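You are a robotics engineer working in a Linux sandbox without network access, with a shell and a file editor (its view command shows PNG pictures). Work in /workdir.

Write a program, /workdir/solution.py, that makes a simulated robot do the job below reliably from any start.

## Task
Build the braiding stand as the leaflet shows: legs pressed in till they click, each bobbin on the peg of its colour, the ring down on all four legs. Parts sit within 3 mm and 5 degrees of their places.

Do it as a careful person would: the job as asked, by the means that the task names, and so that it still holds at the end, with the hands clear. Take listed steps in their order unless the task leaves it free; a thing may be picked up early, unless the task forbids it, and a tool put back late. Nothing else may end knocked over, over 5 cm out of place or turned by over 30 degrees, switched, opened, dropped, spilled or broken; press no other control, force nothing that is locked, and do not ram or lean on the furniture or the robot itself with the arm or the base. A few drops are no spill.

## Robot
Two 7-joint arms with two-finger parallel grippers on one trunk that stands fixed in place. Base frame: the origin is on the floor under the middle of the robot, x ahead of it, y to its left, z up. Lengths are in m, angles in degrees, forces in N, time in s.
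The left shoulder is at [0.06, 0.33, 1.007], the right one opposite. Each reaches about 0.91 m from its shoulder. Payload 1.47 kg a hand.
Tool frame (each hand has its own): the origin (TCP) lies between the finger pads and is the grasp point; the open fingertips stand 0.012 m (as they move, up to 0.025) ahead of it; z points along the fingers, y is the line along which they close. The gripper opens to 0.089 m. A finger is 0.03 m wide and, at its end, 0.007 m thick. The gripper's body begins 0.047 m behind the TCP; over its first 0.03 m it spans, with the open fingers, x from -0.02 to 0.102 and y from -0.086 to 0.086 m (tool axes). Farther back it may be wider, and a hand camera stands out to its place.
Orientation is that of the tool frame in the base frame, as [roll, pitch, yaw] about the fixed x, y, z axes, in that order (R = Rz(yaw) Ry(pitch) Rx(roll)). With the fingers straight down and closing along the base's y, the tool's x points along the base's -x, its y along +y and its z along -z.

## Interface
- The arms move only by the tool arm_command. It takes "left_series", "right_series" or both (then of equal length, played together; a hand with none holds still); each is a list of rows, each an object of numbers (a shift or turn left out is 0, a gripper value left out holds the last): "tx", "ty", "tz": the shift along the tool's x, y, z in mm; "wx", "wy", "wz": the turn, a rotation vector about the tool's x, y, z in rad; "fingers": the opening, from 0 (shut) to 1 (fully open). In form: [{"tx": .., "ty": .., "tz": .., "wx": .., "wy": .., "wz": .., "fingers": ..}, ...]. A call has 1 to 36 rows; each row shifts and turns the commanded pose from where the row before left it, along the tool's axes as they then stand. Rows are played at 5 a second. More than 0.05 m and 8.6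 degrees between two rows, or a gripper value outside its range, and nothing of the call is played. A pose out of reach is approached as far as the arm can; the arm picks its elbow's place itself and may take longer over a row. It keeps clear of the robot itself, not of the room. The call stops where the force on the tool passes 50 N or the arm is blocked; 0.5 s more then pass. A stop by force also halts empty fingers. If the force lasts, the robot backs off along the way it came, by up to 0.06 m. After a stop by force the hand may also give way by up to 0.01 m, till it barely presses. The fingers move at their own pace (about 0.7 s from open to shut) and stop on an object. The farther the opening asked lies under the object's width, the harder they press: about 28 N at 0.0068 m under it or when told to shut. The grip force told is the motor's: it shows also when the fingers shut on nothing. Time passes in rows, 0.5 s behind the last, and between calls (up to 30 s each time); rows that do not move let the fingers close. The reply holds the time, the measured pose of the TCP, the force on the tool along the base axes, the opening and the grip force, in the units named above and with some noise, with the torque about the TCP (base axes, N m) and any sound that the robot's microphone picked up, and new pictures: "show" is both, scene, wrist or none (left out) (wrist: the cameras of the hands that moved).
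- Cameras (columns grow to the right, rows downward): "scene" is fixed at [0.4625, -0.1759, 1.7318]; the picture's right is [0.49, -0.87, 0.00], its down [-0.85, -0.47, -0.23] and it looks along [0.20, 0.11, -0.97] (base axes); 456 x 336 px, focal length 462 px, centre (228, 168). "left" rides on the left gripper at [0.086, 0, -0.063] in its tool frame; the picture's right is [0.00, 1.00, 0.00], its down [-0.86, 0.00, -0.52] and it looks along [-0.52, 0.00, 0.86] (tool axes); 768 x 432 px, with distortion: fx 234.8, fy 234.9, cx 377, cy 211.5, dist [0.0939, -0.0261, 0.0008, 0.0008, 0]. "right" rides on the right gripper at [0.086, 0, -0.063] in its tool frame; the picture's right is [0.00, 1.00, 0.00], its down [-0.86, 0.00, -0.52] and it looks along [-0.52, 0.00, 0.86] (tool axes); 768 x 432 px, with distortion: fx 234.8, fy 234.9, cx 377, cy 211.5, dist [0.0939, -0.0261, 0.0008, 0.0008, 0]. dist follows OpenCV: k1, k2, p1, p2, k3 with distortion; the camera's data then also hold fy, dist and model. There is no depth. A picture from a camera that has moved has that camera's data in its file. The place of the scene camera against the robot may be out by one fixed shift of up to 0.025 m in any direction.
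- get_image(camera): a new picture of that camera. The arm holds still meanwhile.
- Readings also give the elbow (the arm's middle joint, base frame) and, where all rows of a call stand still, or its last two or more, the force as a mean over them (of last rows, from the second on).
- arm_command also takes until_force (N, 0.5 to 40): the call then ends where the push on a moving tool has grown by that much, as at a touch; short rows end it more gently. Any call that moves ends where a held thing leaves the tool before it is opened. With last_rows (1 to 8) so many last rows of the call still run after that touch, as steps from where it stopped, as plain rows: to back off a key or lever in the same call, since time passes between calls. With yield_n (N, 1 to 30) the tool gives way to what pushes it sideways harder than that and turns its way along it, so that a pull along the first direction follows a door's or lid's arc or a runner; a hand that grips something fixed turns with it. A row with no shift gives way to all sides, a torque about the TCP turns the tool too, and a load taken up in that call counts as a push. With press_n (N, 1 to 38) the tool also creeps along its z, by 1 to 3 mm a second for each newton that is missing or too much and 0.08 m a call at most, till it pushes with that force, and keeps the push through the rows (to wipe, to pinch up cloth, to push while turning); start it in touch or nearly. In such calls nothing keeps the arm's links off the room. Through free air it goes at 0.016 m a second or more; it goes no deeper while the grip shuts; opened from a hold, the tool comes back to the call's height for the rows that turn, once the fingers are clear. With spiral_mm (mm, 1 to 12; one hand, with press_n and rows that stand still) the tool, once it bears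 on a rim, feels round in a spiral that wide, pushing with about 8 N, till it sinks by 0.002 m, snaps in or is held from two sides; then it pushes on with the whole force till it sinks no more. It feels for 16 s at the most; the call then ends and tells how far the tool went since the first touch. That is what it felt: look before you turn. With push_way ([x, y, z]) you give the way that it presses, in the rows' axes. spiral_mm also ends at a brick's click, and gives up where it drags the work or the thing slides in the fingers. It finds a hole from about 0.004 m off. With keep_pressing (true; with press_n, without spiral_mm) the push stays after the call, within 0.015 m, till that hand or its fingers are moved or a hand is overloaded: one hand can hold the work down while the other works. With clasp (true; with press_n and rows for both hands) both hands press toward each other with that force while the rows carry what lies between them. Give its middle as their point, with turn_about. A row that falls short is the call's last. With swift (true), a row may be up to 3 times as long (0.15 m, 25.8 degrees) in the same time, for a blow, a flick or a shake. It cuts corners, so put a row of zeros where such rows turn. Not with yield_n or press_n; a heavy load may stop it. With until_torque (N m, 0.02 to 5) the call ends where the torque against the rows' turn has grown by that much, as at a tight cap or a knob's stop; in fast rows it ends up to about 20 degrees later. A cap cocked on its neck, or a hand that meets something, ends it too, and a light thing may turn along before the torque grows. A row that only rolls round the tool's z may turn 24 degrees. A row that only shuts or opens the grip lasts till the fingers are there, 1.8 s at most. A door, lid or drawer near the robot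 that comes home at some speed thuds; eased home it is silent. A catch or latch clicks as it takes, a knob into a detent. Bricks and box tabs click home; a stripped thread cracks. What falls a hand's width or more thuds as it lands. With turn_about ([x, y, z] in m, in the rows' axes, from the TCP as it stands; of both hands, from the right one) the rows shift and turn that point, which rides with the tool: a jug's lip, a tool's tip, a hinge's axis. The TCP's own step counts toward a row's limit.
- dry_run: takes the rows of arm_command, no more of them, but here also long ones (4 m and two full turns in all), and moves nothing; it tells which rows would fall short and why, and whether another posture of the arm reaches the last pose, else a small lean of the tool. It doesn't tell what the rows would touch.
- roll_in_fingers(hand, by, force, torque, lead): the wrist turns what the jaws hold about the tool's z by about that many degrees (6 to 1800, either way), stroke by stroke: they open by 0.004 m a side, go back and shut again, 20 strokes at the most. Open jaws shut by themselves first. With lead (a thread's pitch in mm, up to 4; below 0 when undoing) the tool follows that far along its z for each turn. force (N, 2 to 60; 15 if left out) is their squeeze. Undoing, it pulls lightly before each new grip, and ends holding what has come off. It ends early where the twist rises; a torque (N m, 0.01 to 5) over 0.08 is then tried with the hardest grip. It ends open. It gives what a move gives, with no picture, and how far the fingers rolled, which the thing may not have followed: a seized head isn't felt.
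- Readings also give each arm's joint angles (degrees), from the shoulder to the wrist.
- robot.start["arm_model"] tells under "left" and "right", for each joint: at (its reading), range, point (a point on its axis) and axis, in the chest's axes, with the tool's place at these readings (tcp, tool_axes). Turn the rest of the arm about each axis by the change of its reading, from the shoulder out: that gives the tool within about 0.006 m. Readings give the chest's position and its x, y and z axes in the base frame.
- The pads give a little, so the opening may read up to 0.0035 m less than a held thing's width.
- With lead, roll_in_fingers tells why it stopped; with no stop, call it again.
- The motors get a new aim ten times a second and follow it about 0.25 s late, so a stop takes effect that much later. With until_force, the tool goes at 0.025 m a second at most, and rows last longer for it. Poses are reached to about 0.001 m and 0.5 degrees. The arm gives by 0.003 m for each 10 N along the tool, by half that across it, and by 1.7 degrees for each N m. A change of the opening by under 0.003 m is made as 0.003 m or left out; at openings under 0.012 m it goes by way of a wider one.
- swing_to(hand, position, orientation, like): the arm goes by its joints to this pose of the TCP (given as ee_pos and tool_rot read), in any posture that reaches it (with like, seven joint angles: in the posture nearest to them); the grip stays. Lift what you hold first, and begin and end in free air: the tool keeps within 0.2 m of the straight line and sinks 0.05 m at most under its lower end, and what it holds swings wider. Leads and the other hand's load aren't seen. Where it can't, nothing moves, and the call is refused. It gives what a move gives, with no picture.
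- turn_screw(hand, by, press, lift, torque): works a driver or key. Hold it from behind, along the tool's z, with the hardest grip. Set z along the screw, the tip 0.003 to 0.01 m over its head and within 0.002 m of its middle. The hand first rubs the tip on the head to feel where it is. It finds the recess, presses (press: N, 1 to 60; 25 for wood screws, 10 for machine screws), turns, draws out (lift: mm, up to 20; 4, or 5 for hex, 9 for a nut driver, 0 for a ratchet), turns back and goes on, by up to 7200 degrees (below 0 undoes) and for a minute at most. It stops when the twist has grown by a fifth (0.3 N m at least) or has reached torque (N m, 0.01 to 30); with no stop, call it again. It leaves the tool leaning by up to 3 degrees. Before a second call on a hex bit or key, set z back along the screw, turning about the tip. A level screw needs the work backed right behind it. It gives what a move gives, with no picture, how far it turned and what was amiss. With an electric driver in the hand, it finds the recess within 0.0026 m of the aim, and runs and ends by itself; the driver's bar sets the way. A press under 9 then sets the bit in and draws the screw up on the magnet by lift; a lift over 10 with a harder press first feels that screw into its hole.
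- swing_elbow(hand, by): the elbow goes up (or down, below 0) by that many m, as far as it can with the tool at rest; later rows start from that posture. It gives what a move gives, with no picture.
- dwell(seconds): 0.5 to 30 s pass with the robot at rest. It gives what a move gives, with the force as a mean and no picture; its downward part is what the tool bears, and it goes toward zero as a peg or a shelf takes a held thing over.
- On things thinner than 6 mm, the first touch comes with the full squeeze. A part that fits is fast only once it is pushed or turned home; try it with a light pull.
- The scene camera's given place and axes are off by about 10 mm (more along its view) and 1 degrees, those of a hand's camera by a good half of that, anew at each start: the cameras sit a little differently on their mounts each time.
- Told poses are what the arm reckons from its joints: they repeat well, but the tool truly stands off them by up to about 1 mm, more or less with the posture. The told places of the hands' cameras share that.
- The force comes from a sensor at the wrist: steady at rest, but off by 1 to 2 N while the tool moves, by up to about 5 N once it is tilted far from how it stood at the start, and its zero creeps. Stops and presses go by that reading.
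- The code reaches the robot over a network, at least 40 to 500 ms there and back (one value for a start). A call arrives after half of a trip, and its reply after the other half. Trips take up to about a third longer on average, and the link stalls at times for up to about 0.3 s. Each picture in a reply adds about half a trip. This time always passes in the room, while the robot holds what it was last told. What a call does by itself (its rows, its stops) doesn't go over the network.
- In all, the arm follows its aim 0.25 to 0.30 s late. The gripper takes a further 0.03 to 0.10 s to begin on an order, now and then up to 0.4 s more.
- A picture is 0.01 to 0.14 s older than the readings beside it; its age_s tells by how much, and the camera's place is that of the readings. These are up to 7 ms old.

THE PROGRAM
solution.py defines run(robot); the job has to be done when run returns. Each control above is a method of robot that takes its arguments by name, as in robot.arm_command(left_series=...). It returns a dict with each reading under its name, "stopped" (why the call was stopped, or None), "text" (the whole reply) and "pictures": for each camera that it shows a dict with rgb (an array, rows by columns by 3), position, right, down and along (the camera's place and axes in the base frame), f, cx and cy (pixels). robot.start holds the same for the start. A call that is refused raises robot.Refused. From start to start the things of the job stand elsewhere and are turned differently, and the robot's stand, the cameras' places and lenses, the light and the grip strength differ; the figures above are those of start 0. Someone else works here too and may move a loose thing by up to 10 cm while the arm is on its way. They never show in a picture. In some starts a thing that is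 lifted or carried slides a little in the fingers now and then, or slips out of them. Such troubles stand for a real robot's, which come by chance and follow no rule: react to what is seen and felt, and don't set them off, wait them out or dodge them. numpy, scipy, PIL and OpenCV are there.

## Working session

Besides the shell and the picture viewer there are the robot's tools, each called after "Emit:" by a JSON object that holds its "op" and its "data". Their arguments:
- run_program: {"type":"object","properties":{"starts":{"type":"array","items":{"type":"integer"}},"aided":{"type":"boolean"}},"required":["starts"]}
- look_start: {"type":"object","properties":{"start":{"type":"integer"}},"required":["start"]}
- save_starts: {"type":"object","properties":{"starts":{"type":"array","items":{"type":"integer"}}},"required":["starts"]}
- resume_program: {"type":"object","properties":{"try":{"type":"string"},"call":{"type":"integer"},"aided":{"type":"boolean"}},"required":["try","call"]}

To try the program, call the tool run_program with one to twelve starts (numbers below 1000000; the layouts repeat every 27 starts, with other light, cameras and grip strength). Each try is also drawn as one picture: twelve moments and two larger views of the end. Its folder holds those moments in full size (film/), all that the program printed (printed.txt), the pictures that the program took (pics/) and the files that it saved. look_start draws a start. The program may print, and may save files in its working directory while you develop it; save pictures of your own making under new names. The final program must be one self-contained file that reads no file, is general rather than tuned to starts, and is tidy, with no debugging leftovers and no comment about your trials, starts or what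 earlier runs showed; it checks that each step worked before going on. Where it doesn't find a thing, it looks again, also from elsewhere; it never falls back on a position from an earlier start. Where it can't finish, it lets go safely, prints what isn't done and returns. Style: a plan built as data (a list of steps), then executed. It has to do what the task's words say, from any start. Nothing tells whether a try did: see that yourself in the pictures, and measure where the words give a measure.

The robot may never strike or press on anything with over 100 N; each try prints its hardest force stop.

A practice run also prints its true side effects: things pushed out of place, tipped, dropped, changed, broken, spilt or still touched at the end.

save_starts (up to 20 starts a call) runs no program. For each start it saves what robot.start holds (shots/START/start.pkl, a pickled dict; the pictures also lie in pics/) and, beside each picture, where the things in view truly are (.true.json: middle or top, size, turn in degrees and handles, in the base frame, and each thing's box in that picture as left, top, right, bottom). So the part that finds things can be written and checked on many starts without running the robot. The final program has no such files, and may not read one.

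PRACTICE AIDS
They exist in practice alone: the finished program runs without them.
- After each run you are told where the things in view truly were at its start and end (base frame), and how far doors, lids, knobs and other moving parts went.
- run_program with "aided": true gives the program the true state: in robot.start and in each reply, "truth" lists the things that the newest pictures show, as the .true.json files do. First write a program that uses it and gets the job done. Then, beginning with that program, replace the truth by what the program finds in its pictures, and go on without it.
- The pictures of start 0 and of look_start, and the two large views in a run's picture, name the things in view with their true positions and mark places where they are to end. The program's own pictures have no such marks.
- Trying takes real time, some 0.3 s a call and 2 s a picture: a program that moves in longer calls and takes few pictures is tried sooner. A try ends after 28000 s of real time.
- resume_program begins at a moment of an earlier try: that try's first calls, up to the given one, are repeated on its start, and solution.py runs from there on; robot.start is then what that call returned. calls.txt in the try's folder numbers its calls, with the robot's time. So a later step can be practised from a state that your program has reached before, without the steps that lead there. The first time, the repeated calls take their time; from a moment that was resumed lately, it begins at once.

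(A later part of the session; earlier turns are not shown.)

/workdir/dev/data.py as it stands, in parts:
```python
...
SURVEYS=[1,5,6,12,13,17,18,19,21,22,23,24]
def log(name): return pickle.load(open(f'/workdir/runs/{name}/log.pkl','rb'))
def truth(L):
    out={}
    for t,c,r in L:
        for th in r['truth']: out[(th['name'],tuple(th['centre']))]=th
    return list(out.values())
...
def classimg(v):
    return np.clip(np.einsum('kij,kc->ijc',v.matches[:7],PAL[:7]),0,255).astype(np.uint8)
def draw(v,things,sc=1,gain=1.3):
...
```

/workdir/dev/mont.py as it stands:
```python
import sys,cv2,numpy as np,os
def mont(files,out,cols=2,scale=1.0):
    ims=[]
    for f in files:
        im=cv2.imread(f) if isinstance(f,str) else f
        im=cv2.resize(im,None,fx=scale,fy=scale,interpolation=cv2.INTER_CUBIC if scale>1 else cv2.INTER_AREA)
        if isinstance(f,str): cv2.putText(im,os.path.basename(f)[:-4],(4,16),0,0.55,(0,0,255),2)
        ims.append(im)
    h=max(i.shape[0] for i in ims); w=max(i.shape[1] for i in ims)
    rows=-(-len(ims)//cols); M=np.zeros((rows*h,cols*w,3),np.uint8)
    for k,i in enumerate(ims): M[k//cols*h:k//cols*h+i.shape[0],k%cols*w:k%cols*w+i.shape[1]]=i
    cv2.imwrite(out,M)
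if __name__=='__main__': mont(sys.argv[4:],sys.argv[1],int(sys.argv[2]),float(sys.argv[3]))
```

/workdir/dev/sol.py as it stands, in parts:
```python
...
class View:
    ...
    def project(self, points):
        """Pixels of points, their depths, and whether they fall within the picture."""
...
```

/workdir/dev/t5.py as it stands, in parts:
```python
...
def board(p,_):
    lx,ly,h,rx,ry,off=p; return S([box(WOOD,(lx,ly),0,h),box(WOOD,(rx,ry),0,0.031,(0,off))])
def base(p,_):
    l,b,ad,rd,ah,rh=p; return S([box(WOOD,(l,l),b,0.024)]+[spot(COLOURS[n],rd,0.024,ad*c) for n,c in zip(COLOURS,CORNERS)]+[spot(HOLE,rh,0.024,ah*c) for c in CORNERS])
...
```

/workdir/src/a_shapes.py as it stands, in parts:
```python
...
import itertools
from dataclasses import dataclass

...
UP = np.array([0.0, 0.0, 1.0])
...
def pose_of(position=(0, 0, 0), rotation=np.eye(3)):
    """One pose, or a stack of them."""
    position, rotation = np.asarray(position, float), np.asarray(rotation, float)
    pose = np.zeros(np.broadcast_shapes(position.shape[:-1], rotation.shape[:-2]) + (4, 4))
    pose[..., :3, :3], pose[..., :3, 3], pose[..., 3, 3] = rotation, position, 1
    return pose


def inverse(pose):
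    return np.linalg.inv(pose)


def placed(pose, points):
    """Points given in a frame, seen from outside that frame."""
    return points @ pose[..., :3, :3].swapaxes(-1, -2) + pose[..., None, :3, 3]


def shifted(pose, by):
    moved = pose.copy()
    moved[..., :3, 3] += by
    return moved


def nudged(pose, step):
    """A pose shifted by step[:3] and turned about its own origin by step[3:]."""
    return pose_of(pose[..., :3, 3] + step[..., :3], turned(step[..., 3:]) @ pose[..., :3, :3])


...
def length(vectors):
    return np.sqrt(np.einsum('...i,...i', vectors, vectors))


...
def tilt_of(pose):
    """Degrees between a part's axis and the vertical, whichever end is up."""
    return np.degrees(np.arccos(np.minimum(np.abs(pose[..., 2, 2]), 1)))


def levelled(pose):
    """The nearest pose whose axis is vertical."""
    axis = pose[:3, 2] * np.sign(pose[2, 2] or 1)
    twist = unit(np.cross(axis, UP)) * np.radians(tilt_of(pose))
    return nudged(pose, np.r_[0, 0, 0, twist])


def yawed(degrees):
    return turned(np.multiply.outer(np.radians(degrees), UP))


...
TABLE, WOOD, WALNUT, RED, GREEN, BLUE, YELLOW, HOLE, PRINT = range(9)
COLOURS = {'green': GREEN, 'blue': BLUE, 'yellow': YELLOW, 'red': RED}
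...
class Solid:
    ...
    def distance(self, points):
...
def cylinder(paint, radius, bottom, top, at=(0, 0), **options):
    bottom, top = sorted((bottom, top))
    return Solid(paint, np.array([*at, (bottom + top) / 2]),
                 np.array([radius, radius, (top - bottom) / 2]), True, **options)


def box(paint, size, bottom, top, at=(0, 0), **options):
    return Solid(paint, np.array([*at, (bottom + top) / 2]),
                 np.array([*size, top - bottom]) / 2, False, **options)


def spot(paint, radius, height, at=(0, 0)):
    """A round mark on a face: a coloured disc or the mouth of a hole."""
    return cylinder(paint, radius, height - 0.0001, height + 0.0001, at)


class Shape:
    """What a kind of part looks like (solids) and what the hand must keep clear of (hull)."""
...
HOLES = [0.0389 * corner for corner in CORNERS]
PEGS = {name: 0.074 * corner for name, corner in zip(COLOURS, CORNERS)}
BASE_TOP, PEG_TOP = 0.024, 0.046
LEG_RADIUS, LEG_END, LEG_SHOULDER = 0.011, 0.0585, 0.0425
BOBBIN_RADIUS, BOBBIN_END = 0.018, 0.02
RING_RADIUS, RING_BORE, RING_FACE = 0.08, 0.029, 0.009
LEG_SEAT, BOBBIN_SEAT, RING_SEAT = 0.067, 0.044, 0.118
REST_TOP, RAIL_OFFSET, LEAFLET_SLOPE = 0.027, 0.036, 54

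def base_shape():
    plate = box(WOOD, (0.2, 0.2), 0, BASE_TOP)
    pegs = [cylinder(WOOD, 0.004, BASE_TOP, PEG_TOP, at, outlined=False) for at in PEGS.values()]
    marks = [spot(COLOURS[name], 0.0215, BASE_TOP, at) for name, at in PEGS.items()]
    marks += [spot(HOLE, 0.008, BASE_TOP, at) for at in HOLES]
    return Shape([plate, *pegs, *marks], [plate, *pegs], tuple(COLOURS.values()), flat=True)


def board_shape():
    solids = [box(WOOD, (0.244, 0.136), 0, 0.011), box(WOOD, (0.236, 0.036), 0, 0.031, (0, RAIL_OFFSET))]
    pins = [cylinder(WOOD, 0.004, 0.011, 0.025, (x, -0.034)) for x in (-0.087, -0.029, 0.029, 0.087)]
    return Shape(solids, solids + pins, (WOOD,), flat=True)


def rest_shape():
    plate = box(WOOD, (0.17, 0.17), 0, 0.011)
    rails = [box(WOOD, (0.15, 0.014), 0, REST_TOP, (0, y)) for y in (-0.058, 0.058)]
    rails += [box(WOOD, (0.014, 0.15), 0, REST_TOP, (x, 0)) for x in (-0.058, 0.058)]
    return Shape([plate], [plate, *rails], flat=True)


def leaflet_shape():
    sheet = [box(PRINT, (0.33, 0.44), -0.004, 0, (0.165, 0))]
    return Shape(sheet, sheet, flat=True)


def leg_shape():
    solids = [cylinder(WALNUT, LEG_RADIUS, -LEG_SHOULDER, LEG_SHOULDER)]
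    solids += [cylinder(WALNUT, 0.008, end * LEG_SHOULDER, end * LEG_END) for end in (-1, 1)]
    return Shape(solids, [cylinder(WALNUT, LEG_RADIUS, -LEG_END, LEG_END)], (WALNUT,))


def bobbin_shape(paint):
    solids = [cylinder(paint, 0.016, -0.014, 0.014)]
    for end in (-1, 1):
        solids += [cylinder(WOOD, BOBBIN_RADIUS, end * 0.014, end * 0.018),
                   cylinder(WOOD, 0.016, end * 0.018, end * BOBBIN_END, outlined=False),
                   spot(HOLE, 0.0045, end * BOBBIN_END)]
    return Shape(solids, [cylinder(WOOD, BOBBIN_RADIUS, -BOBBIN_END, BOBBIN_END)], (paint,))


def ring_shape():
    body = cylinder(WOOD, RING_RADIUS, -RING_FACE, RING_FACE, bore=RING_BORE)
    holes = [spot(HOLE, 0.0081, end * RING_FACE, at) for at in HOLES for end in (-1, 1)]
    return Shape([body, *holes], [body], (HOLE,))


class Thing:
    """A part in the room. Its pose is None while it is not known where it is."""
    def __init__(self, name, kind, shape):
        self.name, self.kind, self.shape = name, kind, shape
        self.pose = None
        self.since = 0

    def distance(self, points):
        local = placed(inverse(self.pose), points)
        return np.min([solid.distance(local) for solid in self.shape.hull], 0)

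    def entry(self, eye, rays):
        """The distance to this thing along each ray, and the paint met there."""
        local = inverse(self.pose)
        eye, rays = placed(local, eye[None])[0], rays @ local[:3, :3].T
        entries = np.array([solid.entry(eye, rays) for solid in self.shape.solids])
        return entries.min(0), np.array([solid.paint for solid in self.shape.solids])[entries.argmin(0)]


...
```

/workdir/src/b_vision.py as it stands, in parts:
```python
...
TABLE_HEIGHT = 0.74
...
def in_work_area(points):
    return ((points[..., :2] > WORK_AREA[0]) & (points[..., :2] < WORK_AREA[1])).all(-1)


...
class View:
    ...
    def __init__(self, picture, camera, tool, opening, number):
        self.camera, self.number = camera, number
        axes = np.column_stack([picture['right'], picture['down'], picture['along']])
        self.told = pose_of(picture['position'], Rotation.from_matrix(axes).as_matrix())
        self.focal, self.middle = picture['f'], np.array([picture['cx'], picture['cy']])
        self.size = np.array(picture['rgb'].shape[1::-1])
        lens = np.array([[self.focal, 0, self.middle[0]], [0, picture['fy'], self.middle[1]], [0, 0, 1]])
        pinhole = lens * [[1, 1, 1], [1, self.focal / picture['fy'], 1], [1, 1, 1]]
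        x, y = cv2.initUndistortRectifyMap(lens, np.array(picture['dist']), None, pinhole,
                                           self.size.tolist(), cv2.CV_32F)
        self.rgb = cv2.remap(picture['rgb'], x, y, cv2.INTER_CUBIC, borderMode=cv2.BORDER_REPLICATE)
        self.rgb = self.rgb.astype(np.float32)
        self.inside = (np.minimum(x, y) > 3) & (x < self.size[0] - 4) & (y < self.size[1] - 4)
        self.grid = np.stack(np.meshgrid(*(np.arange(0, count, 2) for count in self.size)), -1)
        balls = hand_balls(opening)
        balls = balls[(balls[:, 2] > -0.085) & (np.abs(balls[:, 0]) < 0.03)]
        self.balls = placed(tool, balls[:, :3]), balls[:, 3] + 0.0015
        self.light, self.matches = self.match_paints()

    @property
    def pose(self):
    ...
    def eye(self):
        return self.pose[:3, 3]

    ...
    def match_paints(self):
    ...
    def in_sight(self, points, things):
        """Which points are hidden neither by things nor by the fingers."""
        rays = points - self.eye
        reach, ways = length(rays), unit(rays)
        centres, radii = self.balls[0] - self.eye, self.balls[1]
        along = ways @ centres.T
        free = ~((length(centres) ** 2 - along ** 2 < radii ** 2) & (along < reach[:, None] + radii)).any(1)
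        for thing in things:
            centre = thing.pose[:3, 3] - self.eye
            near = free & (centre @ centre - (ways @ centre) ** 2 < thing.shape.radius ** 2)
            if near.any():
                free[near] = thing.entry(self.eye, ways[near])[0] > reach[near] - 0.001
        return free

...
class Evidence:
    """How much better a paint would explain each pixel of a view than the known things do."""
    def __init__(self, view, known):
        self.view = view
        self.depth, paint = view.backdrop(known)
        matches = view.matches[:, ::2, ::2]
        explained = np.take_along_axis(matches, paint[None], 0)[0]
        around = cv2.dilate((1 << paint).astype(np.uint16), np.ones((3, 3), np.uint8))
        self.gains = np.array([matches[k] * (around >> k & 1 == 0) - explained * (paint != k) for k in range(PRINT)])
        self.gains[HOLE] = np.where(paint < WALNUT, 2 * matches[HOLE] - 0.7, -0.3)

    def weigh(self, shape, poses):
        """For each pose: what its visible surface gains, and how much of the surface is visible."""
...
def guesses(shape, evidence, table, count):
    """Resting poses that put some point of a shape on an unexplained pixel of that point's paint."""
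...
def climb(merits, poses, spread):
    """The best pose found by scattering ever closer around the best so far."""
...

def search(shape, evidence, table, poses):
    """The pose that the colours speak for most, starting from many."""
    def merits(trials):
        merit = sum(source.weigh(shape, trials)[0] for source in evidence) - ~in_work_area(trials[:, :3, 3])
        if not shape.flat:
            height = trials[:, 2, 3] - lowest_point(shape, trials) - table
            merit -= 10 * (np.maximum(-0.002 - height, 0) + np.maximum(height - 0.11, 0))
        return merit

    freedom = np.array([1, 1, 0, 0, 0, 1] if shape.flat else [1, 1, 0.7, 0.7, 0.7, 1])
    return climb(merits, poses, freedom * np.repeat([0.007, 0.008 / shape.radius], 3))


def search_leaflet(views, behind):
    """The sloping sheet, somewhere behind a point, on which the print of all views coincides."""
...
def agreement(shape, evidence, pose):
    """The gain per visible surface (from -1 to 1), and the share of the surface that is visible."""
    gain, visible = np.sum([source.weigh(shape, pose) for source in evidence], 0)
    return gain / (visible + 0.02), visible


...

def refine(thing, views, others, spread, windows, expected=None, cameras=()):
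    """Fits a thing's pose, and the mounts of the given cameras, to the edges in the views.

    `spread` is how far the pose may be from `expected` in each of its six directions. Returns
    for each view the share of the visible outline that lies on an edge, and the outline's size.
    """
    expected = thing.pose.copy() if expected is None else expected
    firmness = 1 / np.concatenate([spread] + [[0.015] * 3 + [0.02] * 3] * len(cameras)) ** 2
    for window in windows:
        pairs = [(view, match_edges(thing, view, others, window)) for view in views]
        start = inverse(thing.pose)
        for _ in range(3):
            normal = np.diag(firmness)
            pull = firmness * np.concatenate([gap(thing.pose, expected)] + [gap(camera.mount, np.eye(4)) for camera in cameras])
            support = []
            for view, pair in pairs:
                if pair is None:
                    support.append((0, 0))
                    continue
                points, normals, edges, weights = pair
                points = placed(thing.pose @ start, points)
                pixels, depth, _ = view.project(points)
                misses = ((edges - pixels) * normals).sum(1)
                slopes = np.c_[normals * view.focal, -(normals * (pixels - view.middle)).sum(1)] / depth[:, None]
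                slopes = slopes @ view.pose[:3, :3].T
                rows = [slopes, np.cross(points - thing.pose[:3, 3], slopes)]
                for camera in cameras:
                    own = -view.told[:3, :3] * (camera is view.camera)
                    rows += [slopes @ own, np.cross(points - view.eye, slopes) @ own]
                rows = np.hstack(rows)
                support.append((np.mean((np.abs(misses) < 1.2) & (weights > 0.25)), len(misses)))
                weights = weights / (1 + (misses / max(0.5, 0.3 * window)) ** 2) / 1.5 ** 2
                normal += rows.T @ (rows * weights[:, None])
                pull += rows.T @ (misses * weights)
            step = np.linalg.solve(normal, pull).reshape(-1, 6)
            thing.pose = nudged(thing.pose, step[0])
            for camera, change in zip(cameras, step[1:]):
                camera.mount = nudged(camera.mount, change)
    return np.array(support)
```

```bash
cd /workdir/src; python3 - <<'E'
s=open('a_shapes.py').read()
def rep(a,b):
    global s
    assert a in s,a
    s=s.replace(a,b)
rep("LEG_RADIUS, LEG_END, LEG_SHOULDER = 0.011, 0.0585, 0.0425","LEG_RADIUS, LEG_END, LEG_SHOULDER = 0.0108, 0.0585, 0.0435")
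rep("BOBBIN_RADIUS, BOBBIN_END = 0.018, 0.02","BOBBIN_RADIUS, BOBBIN_END = 0.0178, 0.02")
rep("""REST_TOP, RAIL_OFFSET, LEAFLET_SLOPE = 0.027, 0.036, 54""","""BOARD_TOP, RAIL_TOP, RAIL_OFFSET, LEG_STORED = 0.011, 0.031, 0.037, 0.0735
SLOTS = (-0.087, -0.029, 0.029, 0.087)
REST_TOP, LEAFLET_SLOPE = 0.027, 54""")
rep("""    solids = [box(WOOD, (0.244, 0.136), 0, 0.011), box(WOOD, (0.236, 0.036), 0, 0.031, (0, RAIL_OFFSET))]
    pins = [cylinder(WOOD, 0.004, 0.011, 0.025, (x, -0.034)) for x in (-0.087, -0.029, 0.029, 0.087)]
""","""    solids = [box(WOOD, (0.244, 0.138), 0, BOARD_TOP), box(WOOD, (0.238, 0.034), 0, RAIL_TOP, (0, RAIL_OFFSET))]
    pins = [cylinder(WOOD, 0.004, BOARD_TOP, 0.025, (x, -0.034)) for x in SLOTS]
""")
rep("""    plate = box(WOOD, (0.2, 0.2), 0, BASE_TOP)""","""    plate = box(WOOD, (0.1996, 0.1996), 0.001, BASE_TOP)""")
rep("0.0215, BASE_TOP","0.0213, BASE_TOP"); rep("spot(HOLE, 0.008, BASE_TOP","spot(HOLE, 0.0078, BASE_TOP"); rep("0.074 * corner","0.0742 * corner")
rep("cylinder(paint, 0.016, -0.014, 0.014)","cylinder(paint, 0.0163, -0.0128, 0.0128)")
rep("end * 0.014, end * 0.018)","end * 0.0128, end * 0.0185)"); rep("0.016, end * 0.018, end","0.016, end * 0.0185, end")
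rep("""    body = cylinder(WOOD, RING_RADIUS, -RING_FACE, RING_FACE, bore=RING_BORE)
    holes = [spot(HOLE, 0.0081, end * RING_FACE, at) for at in HOLES for end in (-1, 1)]
    return Shape([body, *holes], [body], (HOLE,))""","""    rim = cylinder(WOOD, 0.0797, -0.0074, 0.0074, bore=RING_BORE)
    faces = cylinder(WOOD, 0.078, -RING_FACE, RING_FACE, bore=0.031, outlined=False)
    holes = [spot(HOLE, 0.0079, end * RING_FACE, at) for at in HOLES for end in (-1, 1)]
    return Shape([rim, faces, *holes], [cylinder(WOOD, RING_RADIUS, -RING_FACE, RING_FACE, bore=RING_BORE)], (HOLE,))""")
rep("""        self.pose = None
        self.since = 0
""","""        self.pose = None
        self.since = 0  # the first picture that shows it where it is now
        self.riders = {}  # the parts that stand on it, with their poses in its frame
""")
rep("""        local = placed(inverse(self.pose), points)
        return np.min([solid.distance(local) for solid in self.shape.hull], 0)
""","""        local = placed(inverse(self.pose), points)
        return np.min([solid.distance(local) for solid in self.shape.hull], 0)

    def laden_shape(self):
        \"\"\"Its shape together with the parts that stand on it.\"\"\"
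        solids = [replace(solid, centre=solid.centre + pose[:3, 3])
                  for rider, pose in self.riders.items() for solid in rider.shape.solids]
        keys = {key for thing in [self, *self.riders] for key in thing.shape.keys if key != HOLE}
        return Shape(self.shape.solids + solids, self.shape.hull, sorted(keys), True) if solids else self.shape
""")
rep("from dataclasses import dataclass","from copy import copy\nfrom dataclasses import dataclass, replace")
rep("""def yawed(degrees):""","""def yaw_of(pose):
    return np.degrees(np.arctan2(pose[..., 1, 0], pose[..., 0, 0]))


def yawed(degrees):""")
open('a_shapes.py','w').write(s)

s=open('b_vision.py').read()
rep("""        self.light, self.matches = self.match_paints()
""","""        self.light, self.matches = self.match_paints()
        self.carried = []  # what the hand held at the time
""")
rep("""        for thing in things:
            centre = thing.pose""","""        for thing in things + self.carried:
            centre = thing.pose""")
rep("""        for thing in things:
            pixels, _, inside = self.project""","""        for thing in things + self.carried:
            pixels, _, _ = self.project""")
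rep("""        explained = np.take_along_axis(matches, paint[None], 0)[0]
""","""        explained = np.take_along_axis(matches, paint[None], 0)[0] + 0.4 * matches[WALNUT] * (paint == WOOD)
""")
rep("""        self.gains[HOLE] = np.where""","""        self.gains[WOOD] -= 0.5 * matches[HOLE] * (paint == TABLE)
        self.gains[HOLE] = np.where""")
rep("""def search(shape, evidence, table, poses):
    \"\"\"The pose that the colours speak for most, starting from many.\"\"\"
    def merits(trials):
        merit = sum(source.weigh(shape, trials)[0] for source in evidence) - ~in_work_area(trials[:, :3, 3])
""","""def search(shape, evidence, table, rejected):
    \"\"\"The pose that the colours speak for most, away from the rejected ones; None without a clue.\"\"\"
    def merits(trials):
        merit = sum(source.weigh(shape, trials)[0] for source in evidence) - ~in_work_area(trials[:, :3, 3])
        for pose in rejected:
            merit -= (length(trials[:, :3, 3] - pose[:3, 3]) < 0.015) & (np.abs(trials[:, :3, 2] @ pose[:3, 2]) > 0.9)
""")
rep("""    return climb(merits, poses, freedom * np.repeat([0.007, 0.008 / shape.radius], 3))
""","""    poses = guesses(shape, evidence, table, 3000)
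    return climb(merits, poses, freedom * np.repeat([0.007, 0.008 / shape.radius], 3)) if len(poses) else None
""")
rep("""def refine(thing, views, others, spread, windows, expected=None, cameras=()):""","""def refine(thing, views, others, spread, windows, expected=None, axes=np.eye(3), cameras=()):""")
rep("""    `spread` is how far the pose may be from `expected` in each of its six directions. Returns
    for each view the share of the visible outline that lies on an edge, and the outline's size.""","""    `spread` is how far the pose may be from `expected` along and about the `axes`. Returns for
    each view how many points of the outline lie on an edge, and how many are visible.""")
rep("""    firmness = 1 / np.concatenate([spread] + [[0.015] * 3 + [0.02] * 3] * len(cameras)) ** 2
""","""    firmness = np.diag(1 / np.concatenate([spread] + [[0.015] * 3 + [0.02] * 3] * len(cameras)) ** 2)
    basis = np.kron(np.eye(2), axes)
    firmness[:6, :6] = basis @ firmness[:6, :6] @ basis.T
""")
rep("""            normal = np.diag(firmness)
            pull = firmness * np""","""            normal = firmness.copy()
            pull = firmness @ np""")
rep("support.append((np.mean((np.abs","support.append((np.sum((np.abs")
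open('b_vision.py','w').write(s)
E
cat > c_room.py <<'E'


# ---------------------------------------------------------------------------------- the room

def spread_of(thing, shift, degrees):
    """How freely a thing may shift and turn in a fit; flat things stay on the table."""
    angle = np.radians(degrees)
    return [shift, shift, 0.001, 0.004, 0.004, angle] if thing.shape.flat else [shift] * 3 + [angle] * 3


def share(support):
    """The share of the visible outline that lies on edges; little where hardly any is visible."""
    on_edge, visible = np.sum(support, 0)
    return on_edge / (visible + 5)


class Room:
    """Where the things on the table are, kept up to date from the pictures."""

    NEEDED_SHARE = {'base': 0.55, 'board': 0.3, 'ring': 0.6, 'leg': 0.6, 'bobbin': 0.5}

    def __init__(self):
        self.table = TABLE_HEIGHT
        self.base, self.board = Thing('base', 'base', base_shape()), Thing('leg board', 'board', board_shape())
        self.ring, self.rest = Thing('ring', 'ring', ring_shape()), Thing('ring rest', 'rest', rest_shape())
        self.leaflet = Thing('leaflet', 'leaflet', leaflet_shape())
        self.legs = [Thing('leg', 'leg', leg_shape()) for _ in SLOTS]
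        self.bobbins = {name: Thing(f'{name} bobbin', 'bobbin', bobbin_shape(paint)) for name, paint in COLOURS.items()}
        self.board.riders = {leg: pose_of((x, RAIL_OFFSET, LEG_STORED)) for leg, x in zip(self.legs, SLOTS)}
        self.loose = [self.base, self.board, self.ring, *self.legs, *self.bobbins.values()]
        self.held = None
        self.views = []

    def known(self, *without):
        """The things whose places are known, other than the one in the hand."""
        return [thing for thing in [*self.loose, self.rest, self.leaflet]
                if thing.pose is not None and thing is not self.held and thing not in without]

    def views_of(self, thing, most=8):
        return [view for view in self.views if view.number >= thing.since][-most:]

    def resting(self, thing, pose):
        """What a thing's pose is drawn toward in a fit: level, if it is nearly so."""
        if thing.shape.flat:
            return pose_of((*pose[:2, 3], self.table), yawed(yaw_of(pose)))
        return levelled(pose) if tilt_of(pose) < 5 else pose

    def put(self, thing, pose):
        """Sets a thing's pose; what stands on it goes along."""
        thing.pose = pose
        for rider, local in thing.riders.items():
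            rider.pose = None if pose is None else pose @ local

    def unload(self, thing):
        for carrier in (self.base, self.board):
            carrier.riders.pop(thing, None)

    def lose(self, thing, since):
        self.unload(thing)
        self.put(thing, None)
        for lost in (thing, *thing.riders):
            lost.since = since

    def calibrate(self, views):
        """Fits the cameras' mounts and the base together; True if every view bears the fit out."""
        cameras = list({id(view.camera): view.camera for view in views}.values())
        support = refine(self.base, views, [], [0.03, 0.03, 0.01, 0.002, 0.002, 0.1],
                         (14, 10, 6, 4, 3, 2, 2), cameras=cameras)
        self.table = self.base.pose[2, 3]
        return all(share([entry]) > 0.6 for entry in support)

    def settle(self, thing, pose, views):
        """Fits a thing to the views, starting at and about a pose; True if the pictures bear it out."""
        others, fits = self.known(thing, *thing.riders), []
        for slide in (0, -0.007, 0.007) if thing.kind == 'leg' else (0,):
            trial = copy(thing)
            trial.pose = shifted(pose, slide * pose[:3, 2])
            refine(trial, views, others, spread_of(thing, 0.01, 15), (8, 5, 3))
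            expected = self.resting(thing, trial.pose)
            level = not thing.shape.flat and tilt_of(expected) < 0.1
            support = refine(trial, views, others, spread_of(thing, 0.004, 0.7 if level else 5), (3, 2), expected)
            fits.append((share(support), trial.pose))
        quality, pose = max(fits, key=lambda fit: fit[0])
        gain, _ = agreement(thing.shape, [Evidence(view, others) for view in views], pose)
        if quality < self.NEEDED_SHARE[thing.kind] or gain < 0.1:
            return False
        self.put(thing, pose)
        return True

    def find(self, thing):
        """Searches the pictures for a thing whose place is not known."""
        views = self.views_of(thing)
        if len(views) < (1 if thing.shape.flat else 2):
            return False
        shape, rejected = thing.laden_shape(), []
        evidence = [Evidence(view, self.known(thing)) for view in views]
        for _ in range(5):
            pose = search(shape, evidence, self.table, rejected)
            if pose is None:
                break
            if self.settle(thing, pose, views):
                self.confirm(thing, views)
                return True
            rejected.append(pose)
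        return False

    def confirm(self, thing, views):
        """Draws the consequences of a find for what stands on the thing or lies under it."""
        if thing is self.board:
            for leg in list(thing.riders):
                if not self.settle(leg, leg.pose, views):
                    self.lose(leg, thing.since)
        if thing is self.ring and self.rest.pose is None:
            if abs(thing.pose[2, 3] - RING_FACE - REST_TOP - self.table) < 0.005:
                self.rest.pose = self.resting(self.rest, thing.pose)

    def missing(self):
        return [thing for thing in self.loose if thing.pose is None and thing is not self.held]

    def find_missing(self):
        for thing in self.loose:
            if thing in self.missing():
                self.find(thing)

    def check(self, thing, view, update):
        """Whether a view shows a thing where it was; None if it shows too little of it.

        With `update`, the thing's pose is also fitted anew.
        """
        others = self.known(thing)
        gain, visible = agreement(thing.shape, [Evidence(view, others)], thing.pose)
        if visible < 0.05:
            return None
        trial = copy(thing)
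        support = refine(trial, [view], others, spread_of(thing, 0.002, 2), (5, 3, 2), self.resting(thing, thing.pose))
        if support[0, 1] < 30:
            return False if gain < -0.4 else None
        if share(support) < 0.6 * self.NEEDED_SHARE[thing.kind] or gain < -0.25:
            return False
        if share(support) < self.NEEDED_SHARE[thing.kind]:
            return None
        if update and thing.shape.flat:
            self.put(thing, trial.pose)
        elif update:
            if length(trial.pose[:2, 3] - thing.pose[:2, 3]) > 0.003:
                thing.since = view.number
            expected = self.resting(thing, trial.pose)
            refine(trial, self.views_of(thing, 5), others, spread_of(thing, 0.002, 1.5), (3, 2), expected)
            thing.pose = trial.pose
        return True

    def take_in(self, view, focus):
        """Checks every thing against a new view. Returns those of `focus` that it has confirmed."""
        self.views = self.views[-11:] + [view]
        confirmed = []
        for thing in self.loose:
            if thing in self.known() and (thing in focus or thing not in self.base.riders):
                there = self.check(thing, view, thing in focus)
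                if there is False:
                    self.lose(thing, view.number)
                elif there and thing in focus:
                    confirmed.append(thing)
        return confirmed

    def fit_held(self, view, tool):
        """Fits the held thing, which can slide and turn only along the pads; True if it was seen."""
        thing, fits = self.held, []
        out_of_plane = 0.1 if thing.kind == 'ring' else 0.005
        spread = [0.004, 0.0015, 0.004, out_of_plane, 0.04, out_of_plane]
        slides = [(0, 0)] + list(itertools.product((0, -0.008, 0.008, -0.018), (0, -0.12, 0.12, -0.3, 0.3)))
        for drop, swivel in slides:
            trial = copy(thing)
            trial.pose = shifted(nudged(tool, np.r_[0, 0, 0, swivel * tool[:3, 1]]) @ inverse(tool) @ thing.pose, drop * UP)
            quality = share(refine(trial, [view], [], spread, (9, 6, 4, 3, 2), axes=tool[:3, :3]))
            fits.append((quality - 0.3 * abs(swivel) - 4 * abs(drop), quality, trial.pose))
            if fits[0][1] > 0.7:
                break
        _, quality, pose = max(fits, key=lambda fit: fit[0])
        if quality > 0.45:
            thing.pose = pose
        view.carried = [copy(thing)]
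        return quality > 0.45

    def clearance(self, centres, radii, without=()):
        """The least room between any of some balls and the table or a known thing."""
        room = centres[..., 2] - self.table
        for thing in self.known(*without):
            near = length(centres - thing.pose[:3, 3]) - radii < thing.shape.radius + 0.03
            if near.any():
                room[near] = np.minimum(room[near], thing.distance(centres[near]))
        return (room - radii).min(-1)
E
cd ../dev; cat > t4.py <<'E'
from data import *
import time
res=pickle.load(open('cal.pkl','rb')); out={}
TN=dict(ring='braiding ring',leg='stand leg',board='leg board',bobbin='braiding bobbin',base='braiding stand base')
for s in SURVEYS:
    L=log(f'007_start{s}'); T=truth(L); V,cams=views_of(L); t=time.time(); room=Room()
    ev=[Evidence(v,[]) for v in (V[0],V[5])]
    room.base.pose=search(room.base.shape,ev,0.74,[])
    V=V[1:5]+V[6:]; ok=room.calibrate(V); room.views=V; room.leaflet.pose=search_leaflet(V,room.base.pose[:3,3])
    room.find_missing(); line=[]
    for th in room.loose[1:]:
        if th.pose is None: line.append(th.name+' MISSING'); continue
        tt=min([x for x in T if x['name']==TN[th.kind]],key=lambda x:np.linalg.norm(x['centre']-th.pose[:3,3]))
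        d=(th.pose[:3,3]-tt['centre'])*1000
        if th.shape.flat: d[2]=(yaw_of(th.pose)-tt['yaw']+45)%90-45
        line.append('%s %d,%d,%d/%d'%(th.name[:2],*d.round(),round(tilt_of(th.pose)-min(tt['tilt'],180-tt['tilt']))))
    t=time.time()-t
    chk=[[room.check(th,v,False) for th in room.known(room.rest,room.leaflet)] for v in V]
    print(s,ok,'t',round(t,1),' '.join(line),'|',' '.join(''.join({True:'+',None:'.',False:'X'}[c] for c in r) for r in chk if False in r))
    room.views=[]; out[s]=(cams,room)
pickle.dump(out,open('rooms.pkl','wb'))
E
python3 t4.py
```

```text
1 True t 9.7 le 1,6,-2/0 ri 0,0,0/0 le -1,-1,2/1 le -1,0,-3/0 le 0,0,-4/0 le 0,0,-2/0 gr 0,-2,1/3 bl 0,-1,0/0 ye 0,-1,1/0 re 0,-1,0/0 | 
5 True t 11.9 le 1,3,0/0 ri 1,-2,1/0 le 1,-1,0/0 le 1,0,0/1 le 2,0,0/1 le 1,-1,0/0 gr 1,-2,1/0 bl 1,-1,1/0 ye 1,-1,0/-1 re 1,-1,1/0 | 
6 True t 9.5 le 1,3,0/0 ri 0,-2,0/0 le 0,-1,-1/0 le 0,-1,-1/0 le 0,-1,-1/0 le 1,-1,-1/0 gr 0,-1,0/-2 bl 0,-1,1/0 ye 1,-1,0/0 re 0,-1,1/0 | 
12 True t 9.3 le -1,5,0/0 ri 1,-1,0/0 le 0,0,1/1 le 0,1,1/1 le 0,1,0/0 le 0,1,0/1 gr 0,1,0/-2 bl -1,0,1/0 ye 0,0,0/0 re -1,1,1/0 | 
13 True t 10.3 le 0,3,0/0 ri 0,-1,1/0 le 0,0,1/0 le 0,0,1/0 le 0,0,2/1 le 0,0,2/1 gr 0,0,2/-1 bl 0,0,1/0 ye -1,0,0/0 re 0,0,2/0 | ++++X++++.+
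17 True t 10.5 le 1,4,0/0 ri 0,0,0/0 le 0,0,1/1 le 0,0,0/0 le 0,0,0/1 le 0,0,-1/0 gr 0,0,1/1 bl 0,0,1/0 ye 0,0,0/0 re 0,0,1/0 | 
18 True t 36.5 le -78,-489,20/0 ring MISSING leg MISSING leg MISSING leg MISSING leg MISSING gr 1,1,1/0 bl 0,0,1/0 ye 0,0,0/0 re 0,0,2/6 | 
19 True t 12.0 le -1,3,2/0 ri 0,0,1/0 le 0,0,-1/0 le 0,0,-1/0 le 0,0,-1/0 le 0,0,0/1 gr 0,0,0/0 bl 0,0,0/0 ye 0,1,-1/0 re 0,0,0/0 | 
21 True t 10.8 le 0,4,0/0 ri 0,0,0/0 le 0,0,-1/0 le 0,0,-1/0 le 0,0,0/0 le 0,1,0/0 gr -1,1,0/-2 bl 0,0,1/1 ye 0,1,0/0 re 0,-1,2/6 | ++++X++++++
22 True t 10.1 le -1,5,1/0 ri 1,1,0/0 le -1,1,-1/0 le -1,1,-1/1 le 0,2,-1/1 le 0,2,-1/1 gr 0,1,0/0 bl 0,1,1/0 ye -1,0,0/-1 re 0,1,1/0 | 
23 True t 10.4 le 1,5,0/0 ri 1,0,0/0 le 1,1,1/1 le 1,1,0/0 le 1,1,0/0 le 1,1,1/1 gr 1,1,0/0 bl 1,1,1/0 ye 1,1,0/8 re 1,1,1/0 | 
24 True t 10.6 le 0,4,0/0 ri -1,0,0/0 le 0,0,-1/0 le 0,0,-1/0 le 0,1,-1/1 le 0,0,-1/0 gr 0,0,0/0 bl 0,0,0/0 ye 0,0,-1/0 re 0,0,0/0 | 
```

```bash
cd /workdir/dev; cat > t6.py <<'E'
from data import *
from mont import mont
R=pickle.load(open('rooms.pkl','rb')); ims=[]
for s in [13,21]:
    cams,room=R[s]; L=log(f'007_start{s}'); T=truth(L); V,_=views_of(L,cams); V=V[1:5]+V[6:]; room.views=V
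    for k,v in enumerate(V):
        for th in room.legs:
            if room.check(th,v,False) is False:
                o=room.known(th); t=copy(th); sup=refine(t,[v],o,spread_of(th,.002,2),(5,3,2))
                print(s,k,sup,agreement(th.shape,[Evidence(v,o)],th.pose))
                uv=v.project(th.pose[None,:3,3])[0][0]*4; x,y=np.clip(uv-[300,250],0,None).astype(int)
                ims.append(draw(v,room.known(room.rest,room.leaflet),4,1.8)[y:y+500,x:x+600])
                ims.append(cv2.resize(classimg(v),None,fx=4,fy=4)[y:y+500,x:x+600])
    b=[t for t in T if t['name']=='leg board'][0]; room.board.pose=pose_of([*b['centre'][:2],0.74],yawed(b['yaw']+90))
    v=V[0]; uv=v.project(room.board.pose[None,:3,3])[0][0]*2.5; x,y=np.clip(uv-[300,250],0,None).astype(int)
    ims.append(draw(v,room.known(room.rest,room.leaflet),2.5,1.8)[y:y+500,x:x+600])
mont(ims,'../v/a.png',3,1)
E
python3 t6.py
```

```text
13 0 [[ 92 103]] (np.float64(-0.25527425617888677), np.float64(0.07836228019161143))
21 1 [[86 99]] (np.float64(-0.3384029183147334), np.float64(0.07010813536200348))
```

View /workdir/v/a.png

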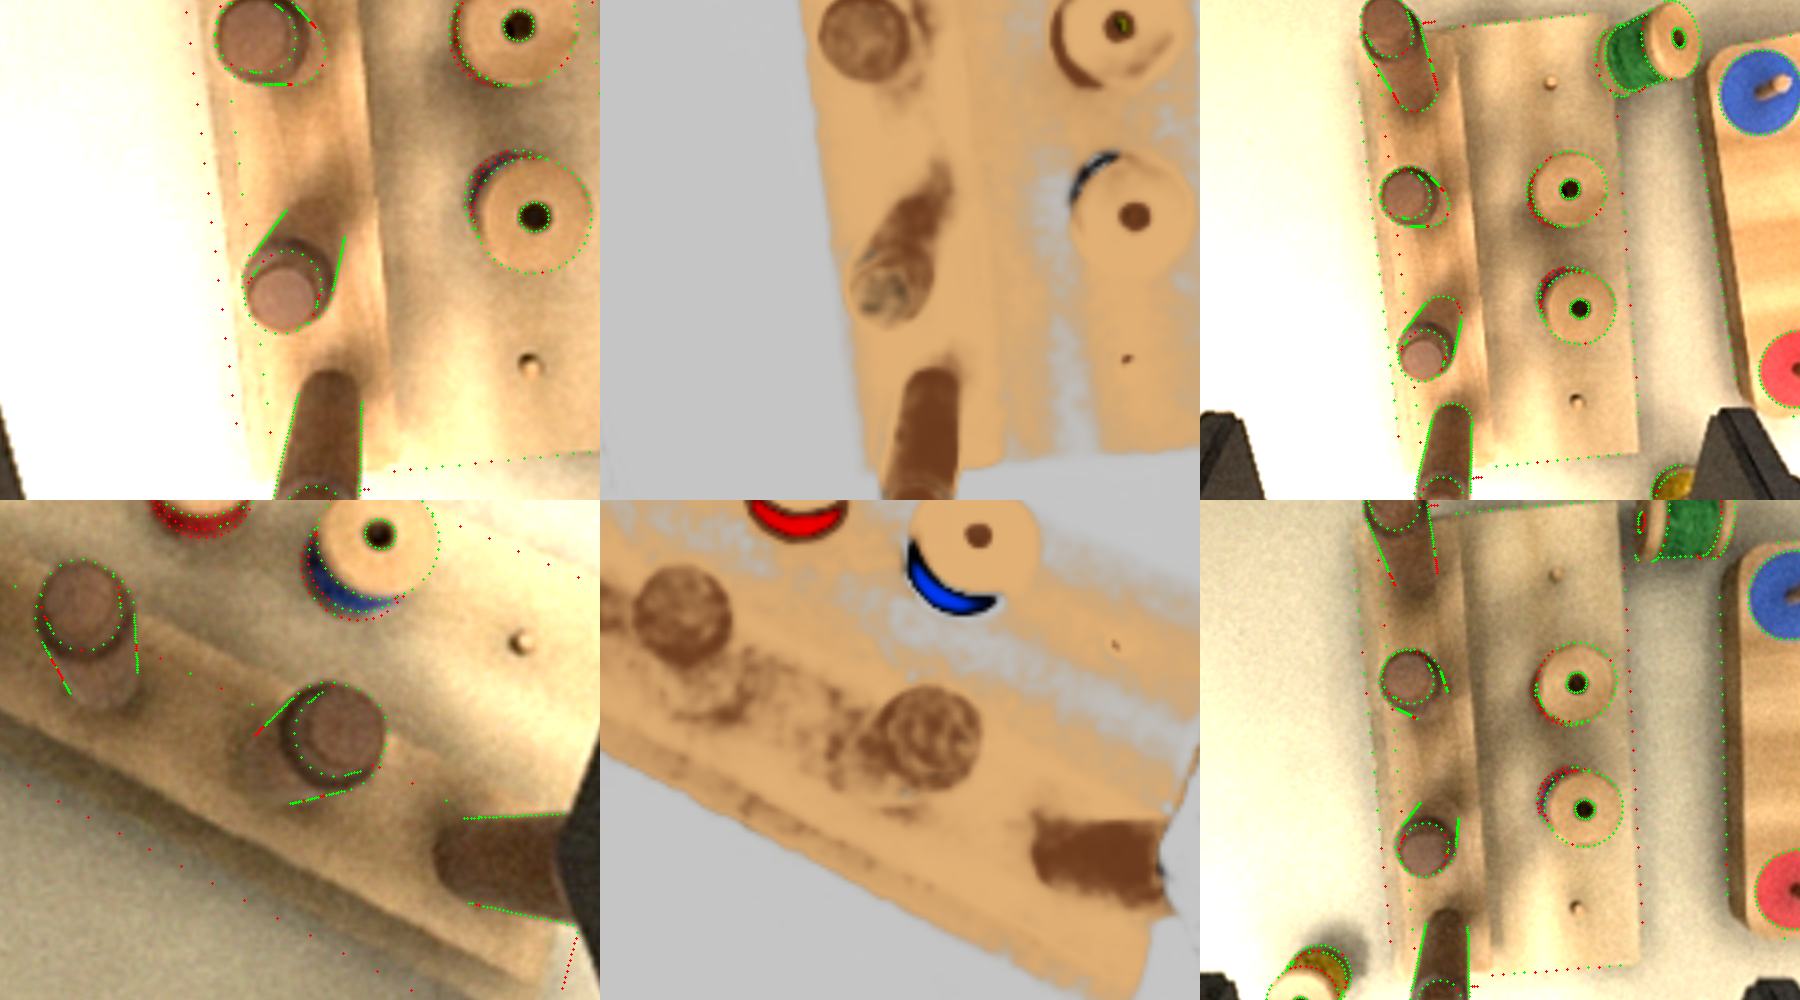

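```bash
cd /workdir/src; cat > ../dev/ed.py <<'E'
class F:
    def __init__(s,name): s.n='/workdir/src/'+name; s.s=open(s.n).read()
    def __enter__(s): return s
    def __exit__(s,t,*a):
        if t is None: open(s.n,'w').write(s.s)
    def __call__(s,a,b):
        assert s.s.count(a)==1,(s.s.count(a),a)
        s.s=s.s.replace(a,b)
    def between(s,a,b,new):
        i=s.s.index(a); j=s.s.index(b,i) if b else len(s.s); s.s=s.s[:i]+new+s.s[j:]
E
cd ../dev; python3 - <<'E'
from ed import F
with F('a_shapes.py') as f:
    f("0.011, 0.031, 0.037, 0.0735","0.011, 0.031, 0.036, 0.0735")
    f("(0.244, 0.138)","(0.244, 0.136)"); f("(0.238, 0.034)","(0.238, 0.036)")
    f("for key in thing.shape.keys if key != HOLE}","for key in thing.shape.keys} - {WOOD, HOLE}")
with F('c_room.py') as f:
    f("[self.base, self.board, self.ring, *self.legs,","[self.base, self.ring, self.board, *self.legs,")
    f.between("        others, fits = self.known(thing, *thing.riders), []","            refine(trial, views, others, spread_of(thing, 0.01, 15)","""        others, fits = self.known(thing, *thing.riders), []
        starts = [pose] + [levelled(pose)] * bool(2 < tilt_of(pose) < 25)
        if thing.kind == 'leg':
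            starts += [shifted(pose, slide * pose[:3, 2]) for slide in (-0.007, 0.007)]
        for start in starts:
            trial = copy(thing)
            trial.pose = start
""")
    f("fits.append((share(support), trial.pose))","fits.append((share(support) + 0.02 * level, trial.pose))")
    f("""                    self.lose(leg, thing.since)
""","""                    self.lose(leg, thing.since)
            if len(thing.riders) > 1:
                slots = np.array([local[:3, 3] for local in thing.riders.values()])
                legs = np.array([leg.pose[:3, 3] for leg in thing.riders])
                row = (slots[:, 0] - slots[:, 0].mean()) @ legs
                rotation = yawed(np.degrees(np.arctan2(row[1], row[0])))
                thing.pose = self.resting(thing, pose_of(legs.mean(0) - rotation @ slots.mean(0), rotation))
""")
    f.between("        if share(support) < 0.6 * self","        if update and thing.shape.flat","""        needed = self.NEEDED_SHARE[thing.kind]
        if share(support) < (needed if gain < -0.25 else 0.6 * needed if gain < 0.15 else 0.3 * needed):
            return False
        if share(support) < needed:
            return None
""")
E
python3 t4.py; python3 - <<'E'
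import pickle,numpy as np
np.set_printoptions(precision=3,suppress=True,linewidth=170)
A=[]
for s in range(27):
    st=pickle.load(open(f'/workdir/shots/{s}/start.pkl','rb'))
    A.append(np.r_[st['left_ee_pos'],st['right_ee_pos'],st['chest position'],st['left_opening'],st['left_joint angles'],st['right_joint angles']])
A=np.array(A); print(A.min(0)); print(A.max(0))
print(np.array(st['arm_model']['left']['point']),st['chest axes'])
E
```

```text
1 True t 12.9 ri 0,0,0/0 le 0,0,0/0 le -1,-1,-3/1 le -1,0,-3/0 le 0,0,-4/0 le 0,0,-2/0 gr 0,-2,1/3 bl 0,-1,0/0 ye 0,-1,1/0 re 0,-1,0/0 | 
5 True t 12.2 ri 1,-2,1/0 le 1,-1,0/0 le 1,-1,0/0 le 1,0,0/1 le 2,0,0/1 le 1,-1,0/0 gr 1,-1,1/0 bl 1,-1,1/0 ye 1,-1,0/-2 re 1,-1,1/0 | 
6 True t 12.2 ri 0,-2,0/0 le 0,-1,0/0 le 0,-1,-1/0 le 0,-1,-1/0 le 0,-1,-1/0 le 1,-1,-1/0 gr 0,-1,0/-2 bl 0,-1,1/0 ye 1,-1,0/0 re 0,-1,1/0 | 
12 True t 12.0 ri 1,-1,0/0 le -1,1,1/0 le 0,0,0/0 le 0,0,0/1 le 0,1,0/0 le 0,1,0/1 gr 0,1,0/-2 bl -1,0,1/0 ye 0,0,0/0 re -1,1,1/0 | 
13 True t 12.4 ri 0,-1,1/0 le 0,0,0/0 le 0,0,1/0 le 0,0,1/0 le 0,0,2/1 le 0,0,2/0 gr -1,0,2/-1 bl 0,0,1/0 ye -1,0,0/0 re 0,0,2/0 | 
17 True t 12.4 ri 0,0,0/0 le 0,0,0/0 le 0,0,1/1 le 0,0,0/0 le 0,0,0/0 le 0,0,0/0 gr 0,0,1/1 bl 0,0,1/0 ye 0,0,0/0 re 0,0,1/0 | 
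18 True t 13.1 ri 1,0,1/1 le 1,1,0/0 le 0,0,1/0 le 0,1,1/0 le 0,1,1/1 le 1,1,0/1 gr 1,1,1/0 bl 0,0,1/0 ye 0,0,0/0 re 0,0,2/6 | 
19 True t 12.7 ri 0,0,1/0 le 0,0,0/0 le 0,0,-1/0 le 0,0,-1/0 le 0,0,-1/0 le 0,0,0/0 gr 0,0,0/0 bl 0,0,1/0 ye 0,1,-1/0 re 0,0,0/0 | 
21 True t 11.8 ri 0,0,0/0 le 0,0,0/0 le 0,0,-1/0 le 0,0,-1/0 le 0,0,0/0 le 0,1,0/0 gr -1,1,0/-2 bl 0,0,1/1 ye 0,1,0/0 re 0,-1,2/6 | 
22 True t 12.0 ri 1,1,0/0 le 0,2,0/0 le -1,1,-1/0 le -1,1,-1/1 le 0,2,-1/1 le 0,2,0/1 gr 0,1,0/0 bl 0,1,1/0 ye -1,0,0/-2 re 0,1,1/0 | 
23 True t 12.8 ri 1,0,0/0 le 1,1,0/0 le 1,1,0/0 le 1,1,0/0 le 1,1,0/0 le 1,1,0/0 gr 1,1,0/0 bl 1,1,1/0 ye 1,2,0/2 re 1,1,1/0 | 
24 True t 12.2 ri -1,0,0/0 le 0,0,0/0 le 0,0,-1/0 le 0,0,-1/0 le 0,1,-1/1 le 0,0,-1/1 gr 0,0,0/0 bl 0,0,0/0 ye 0,0,-1/0 re 0,0,0/0 | 
[   0.384    0.136    0.996    0.367   -0.245    0.989   -0.      -0.       1.007    0.089   34.4    -46.2    -81.8     98.5    -45.6     67.3   -159.1    -53.
  -38.4    -51.7     94.8    -40.9     66.5   -150.5  ]
[   0.564    0.32     1.094    0.59    -0.081    1.092    0.       0.       1.007    0.089  111.4     -9.6    -12.4    127.5     -2.1     96.3   -133.1     86.6
   40.8     84.9    126.1      0.3     87.5   -138.1  ]
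[[ 0.06   0.33   0.   ]
 [ 0.06   0.33   0.   ]
 [-0.033  0.401  0.269]
 [ 0.012  0.385  0.289]
 [ 0.337  0.251  0.29 ]
 [ 0.337  0.251  0.29 ]
 [ 0.407  0.221  0.193]] [[1.0, -0.0004, 0.0], [0.0004, 1.0, 0.0], [0.0, 0.0, 1.0]]
```

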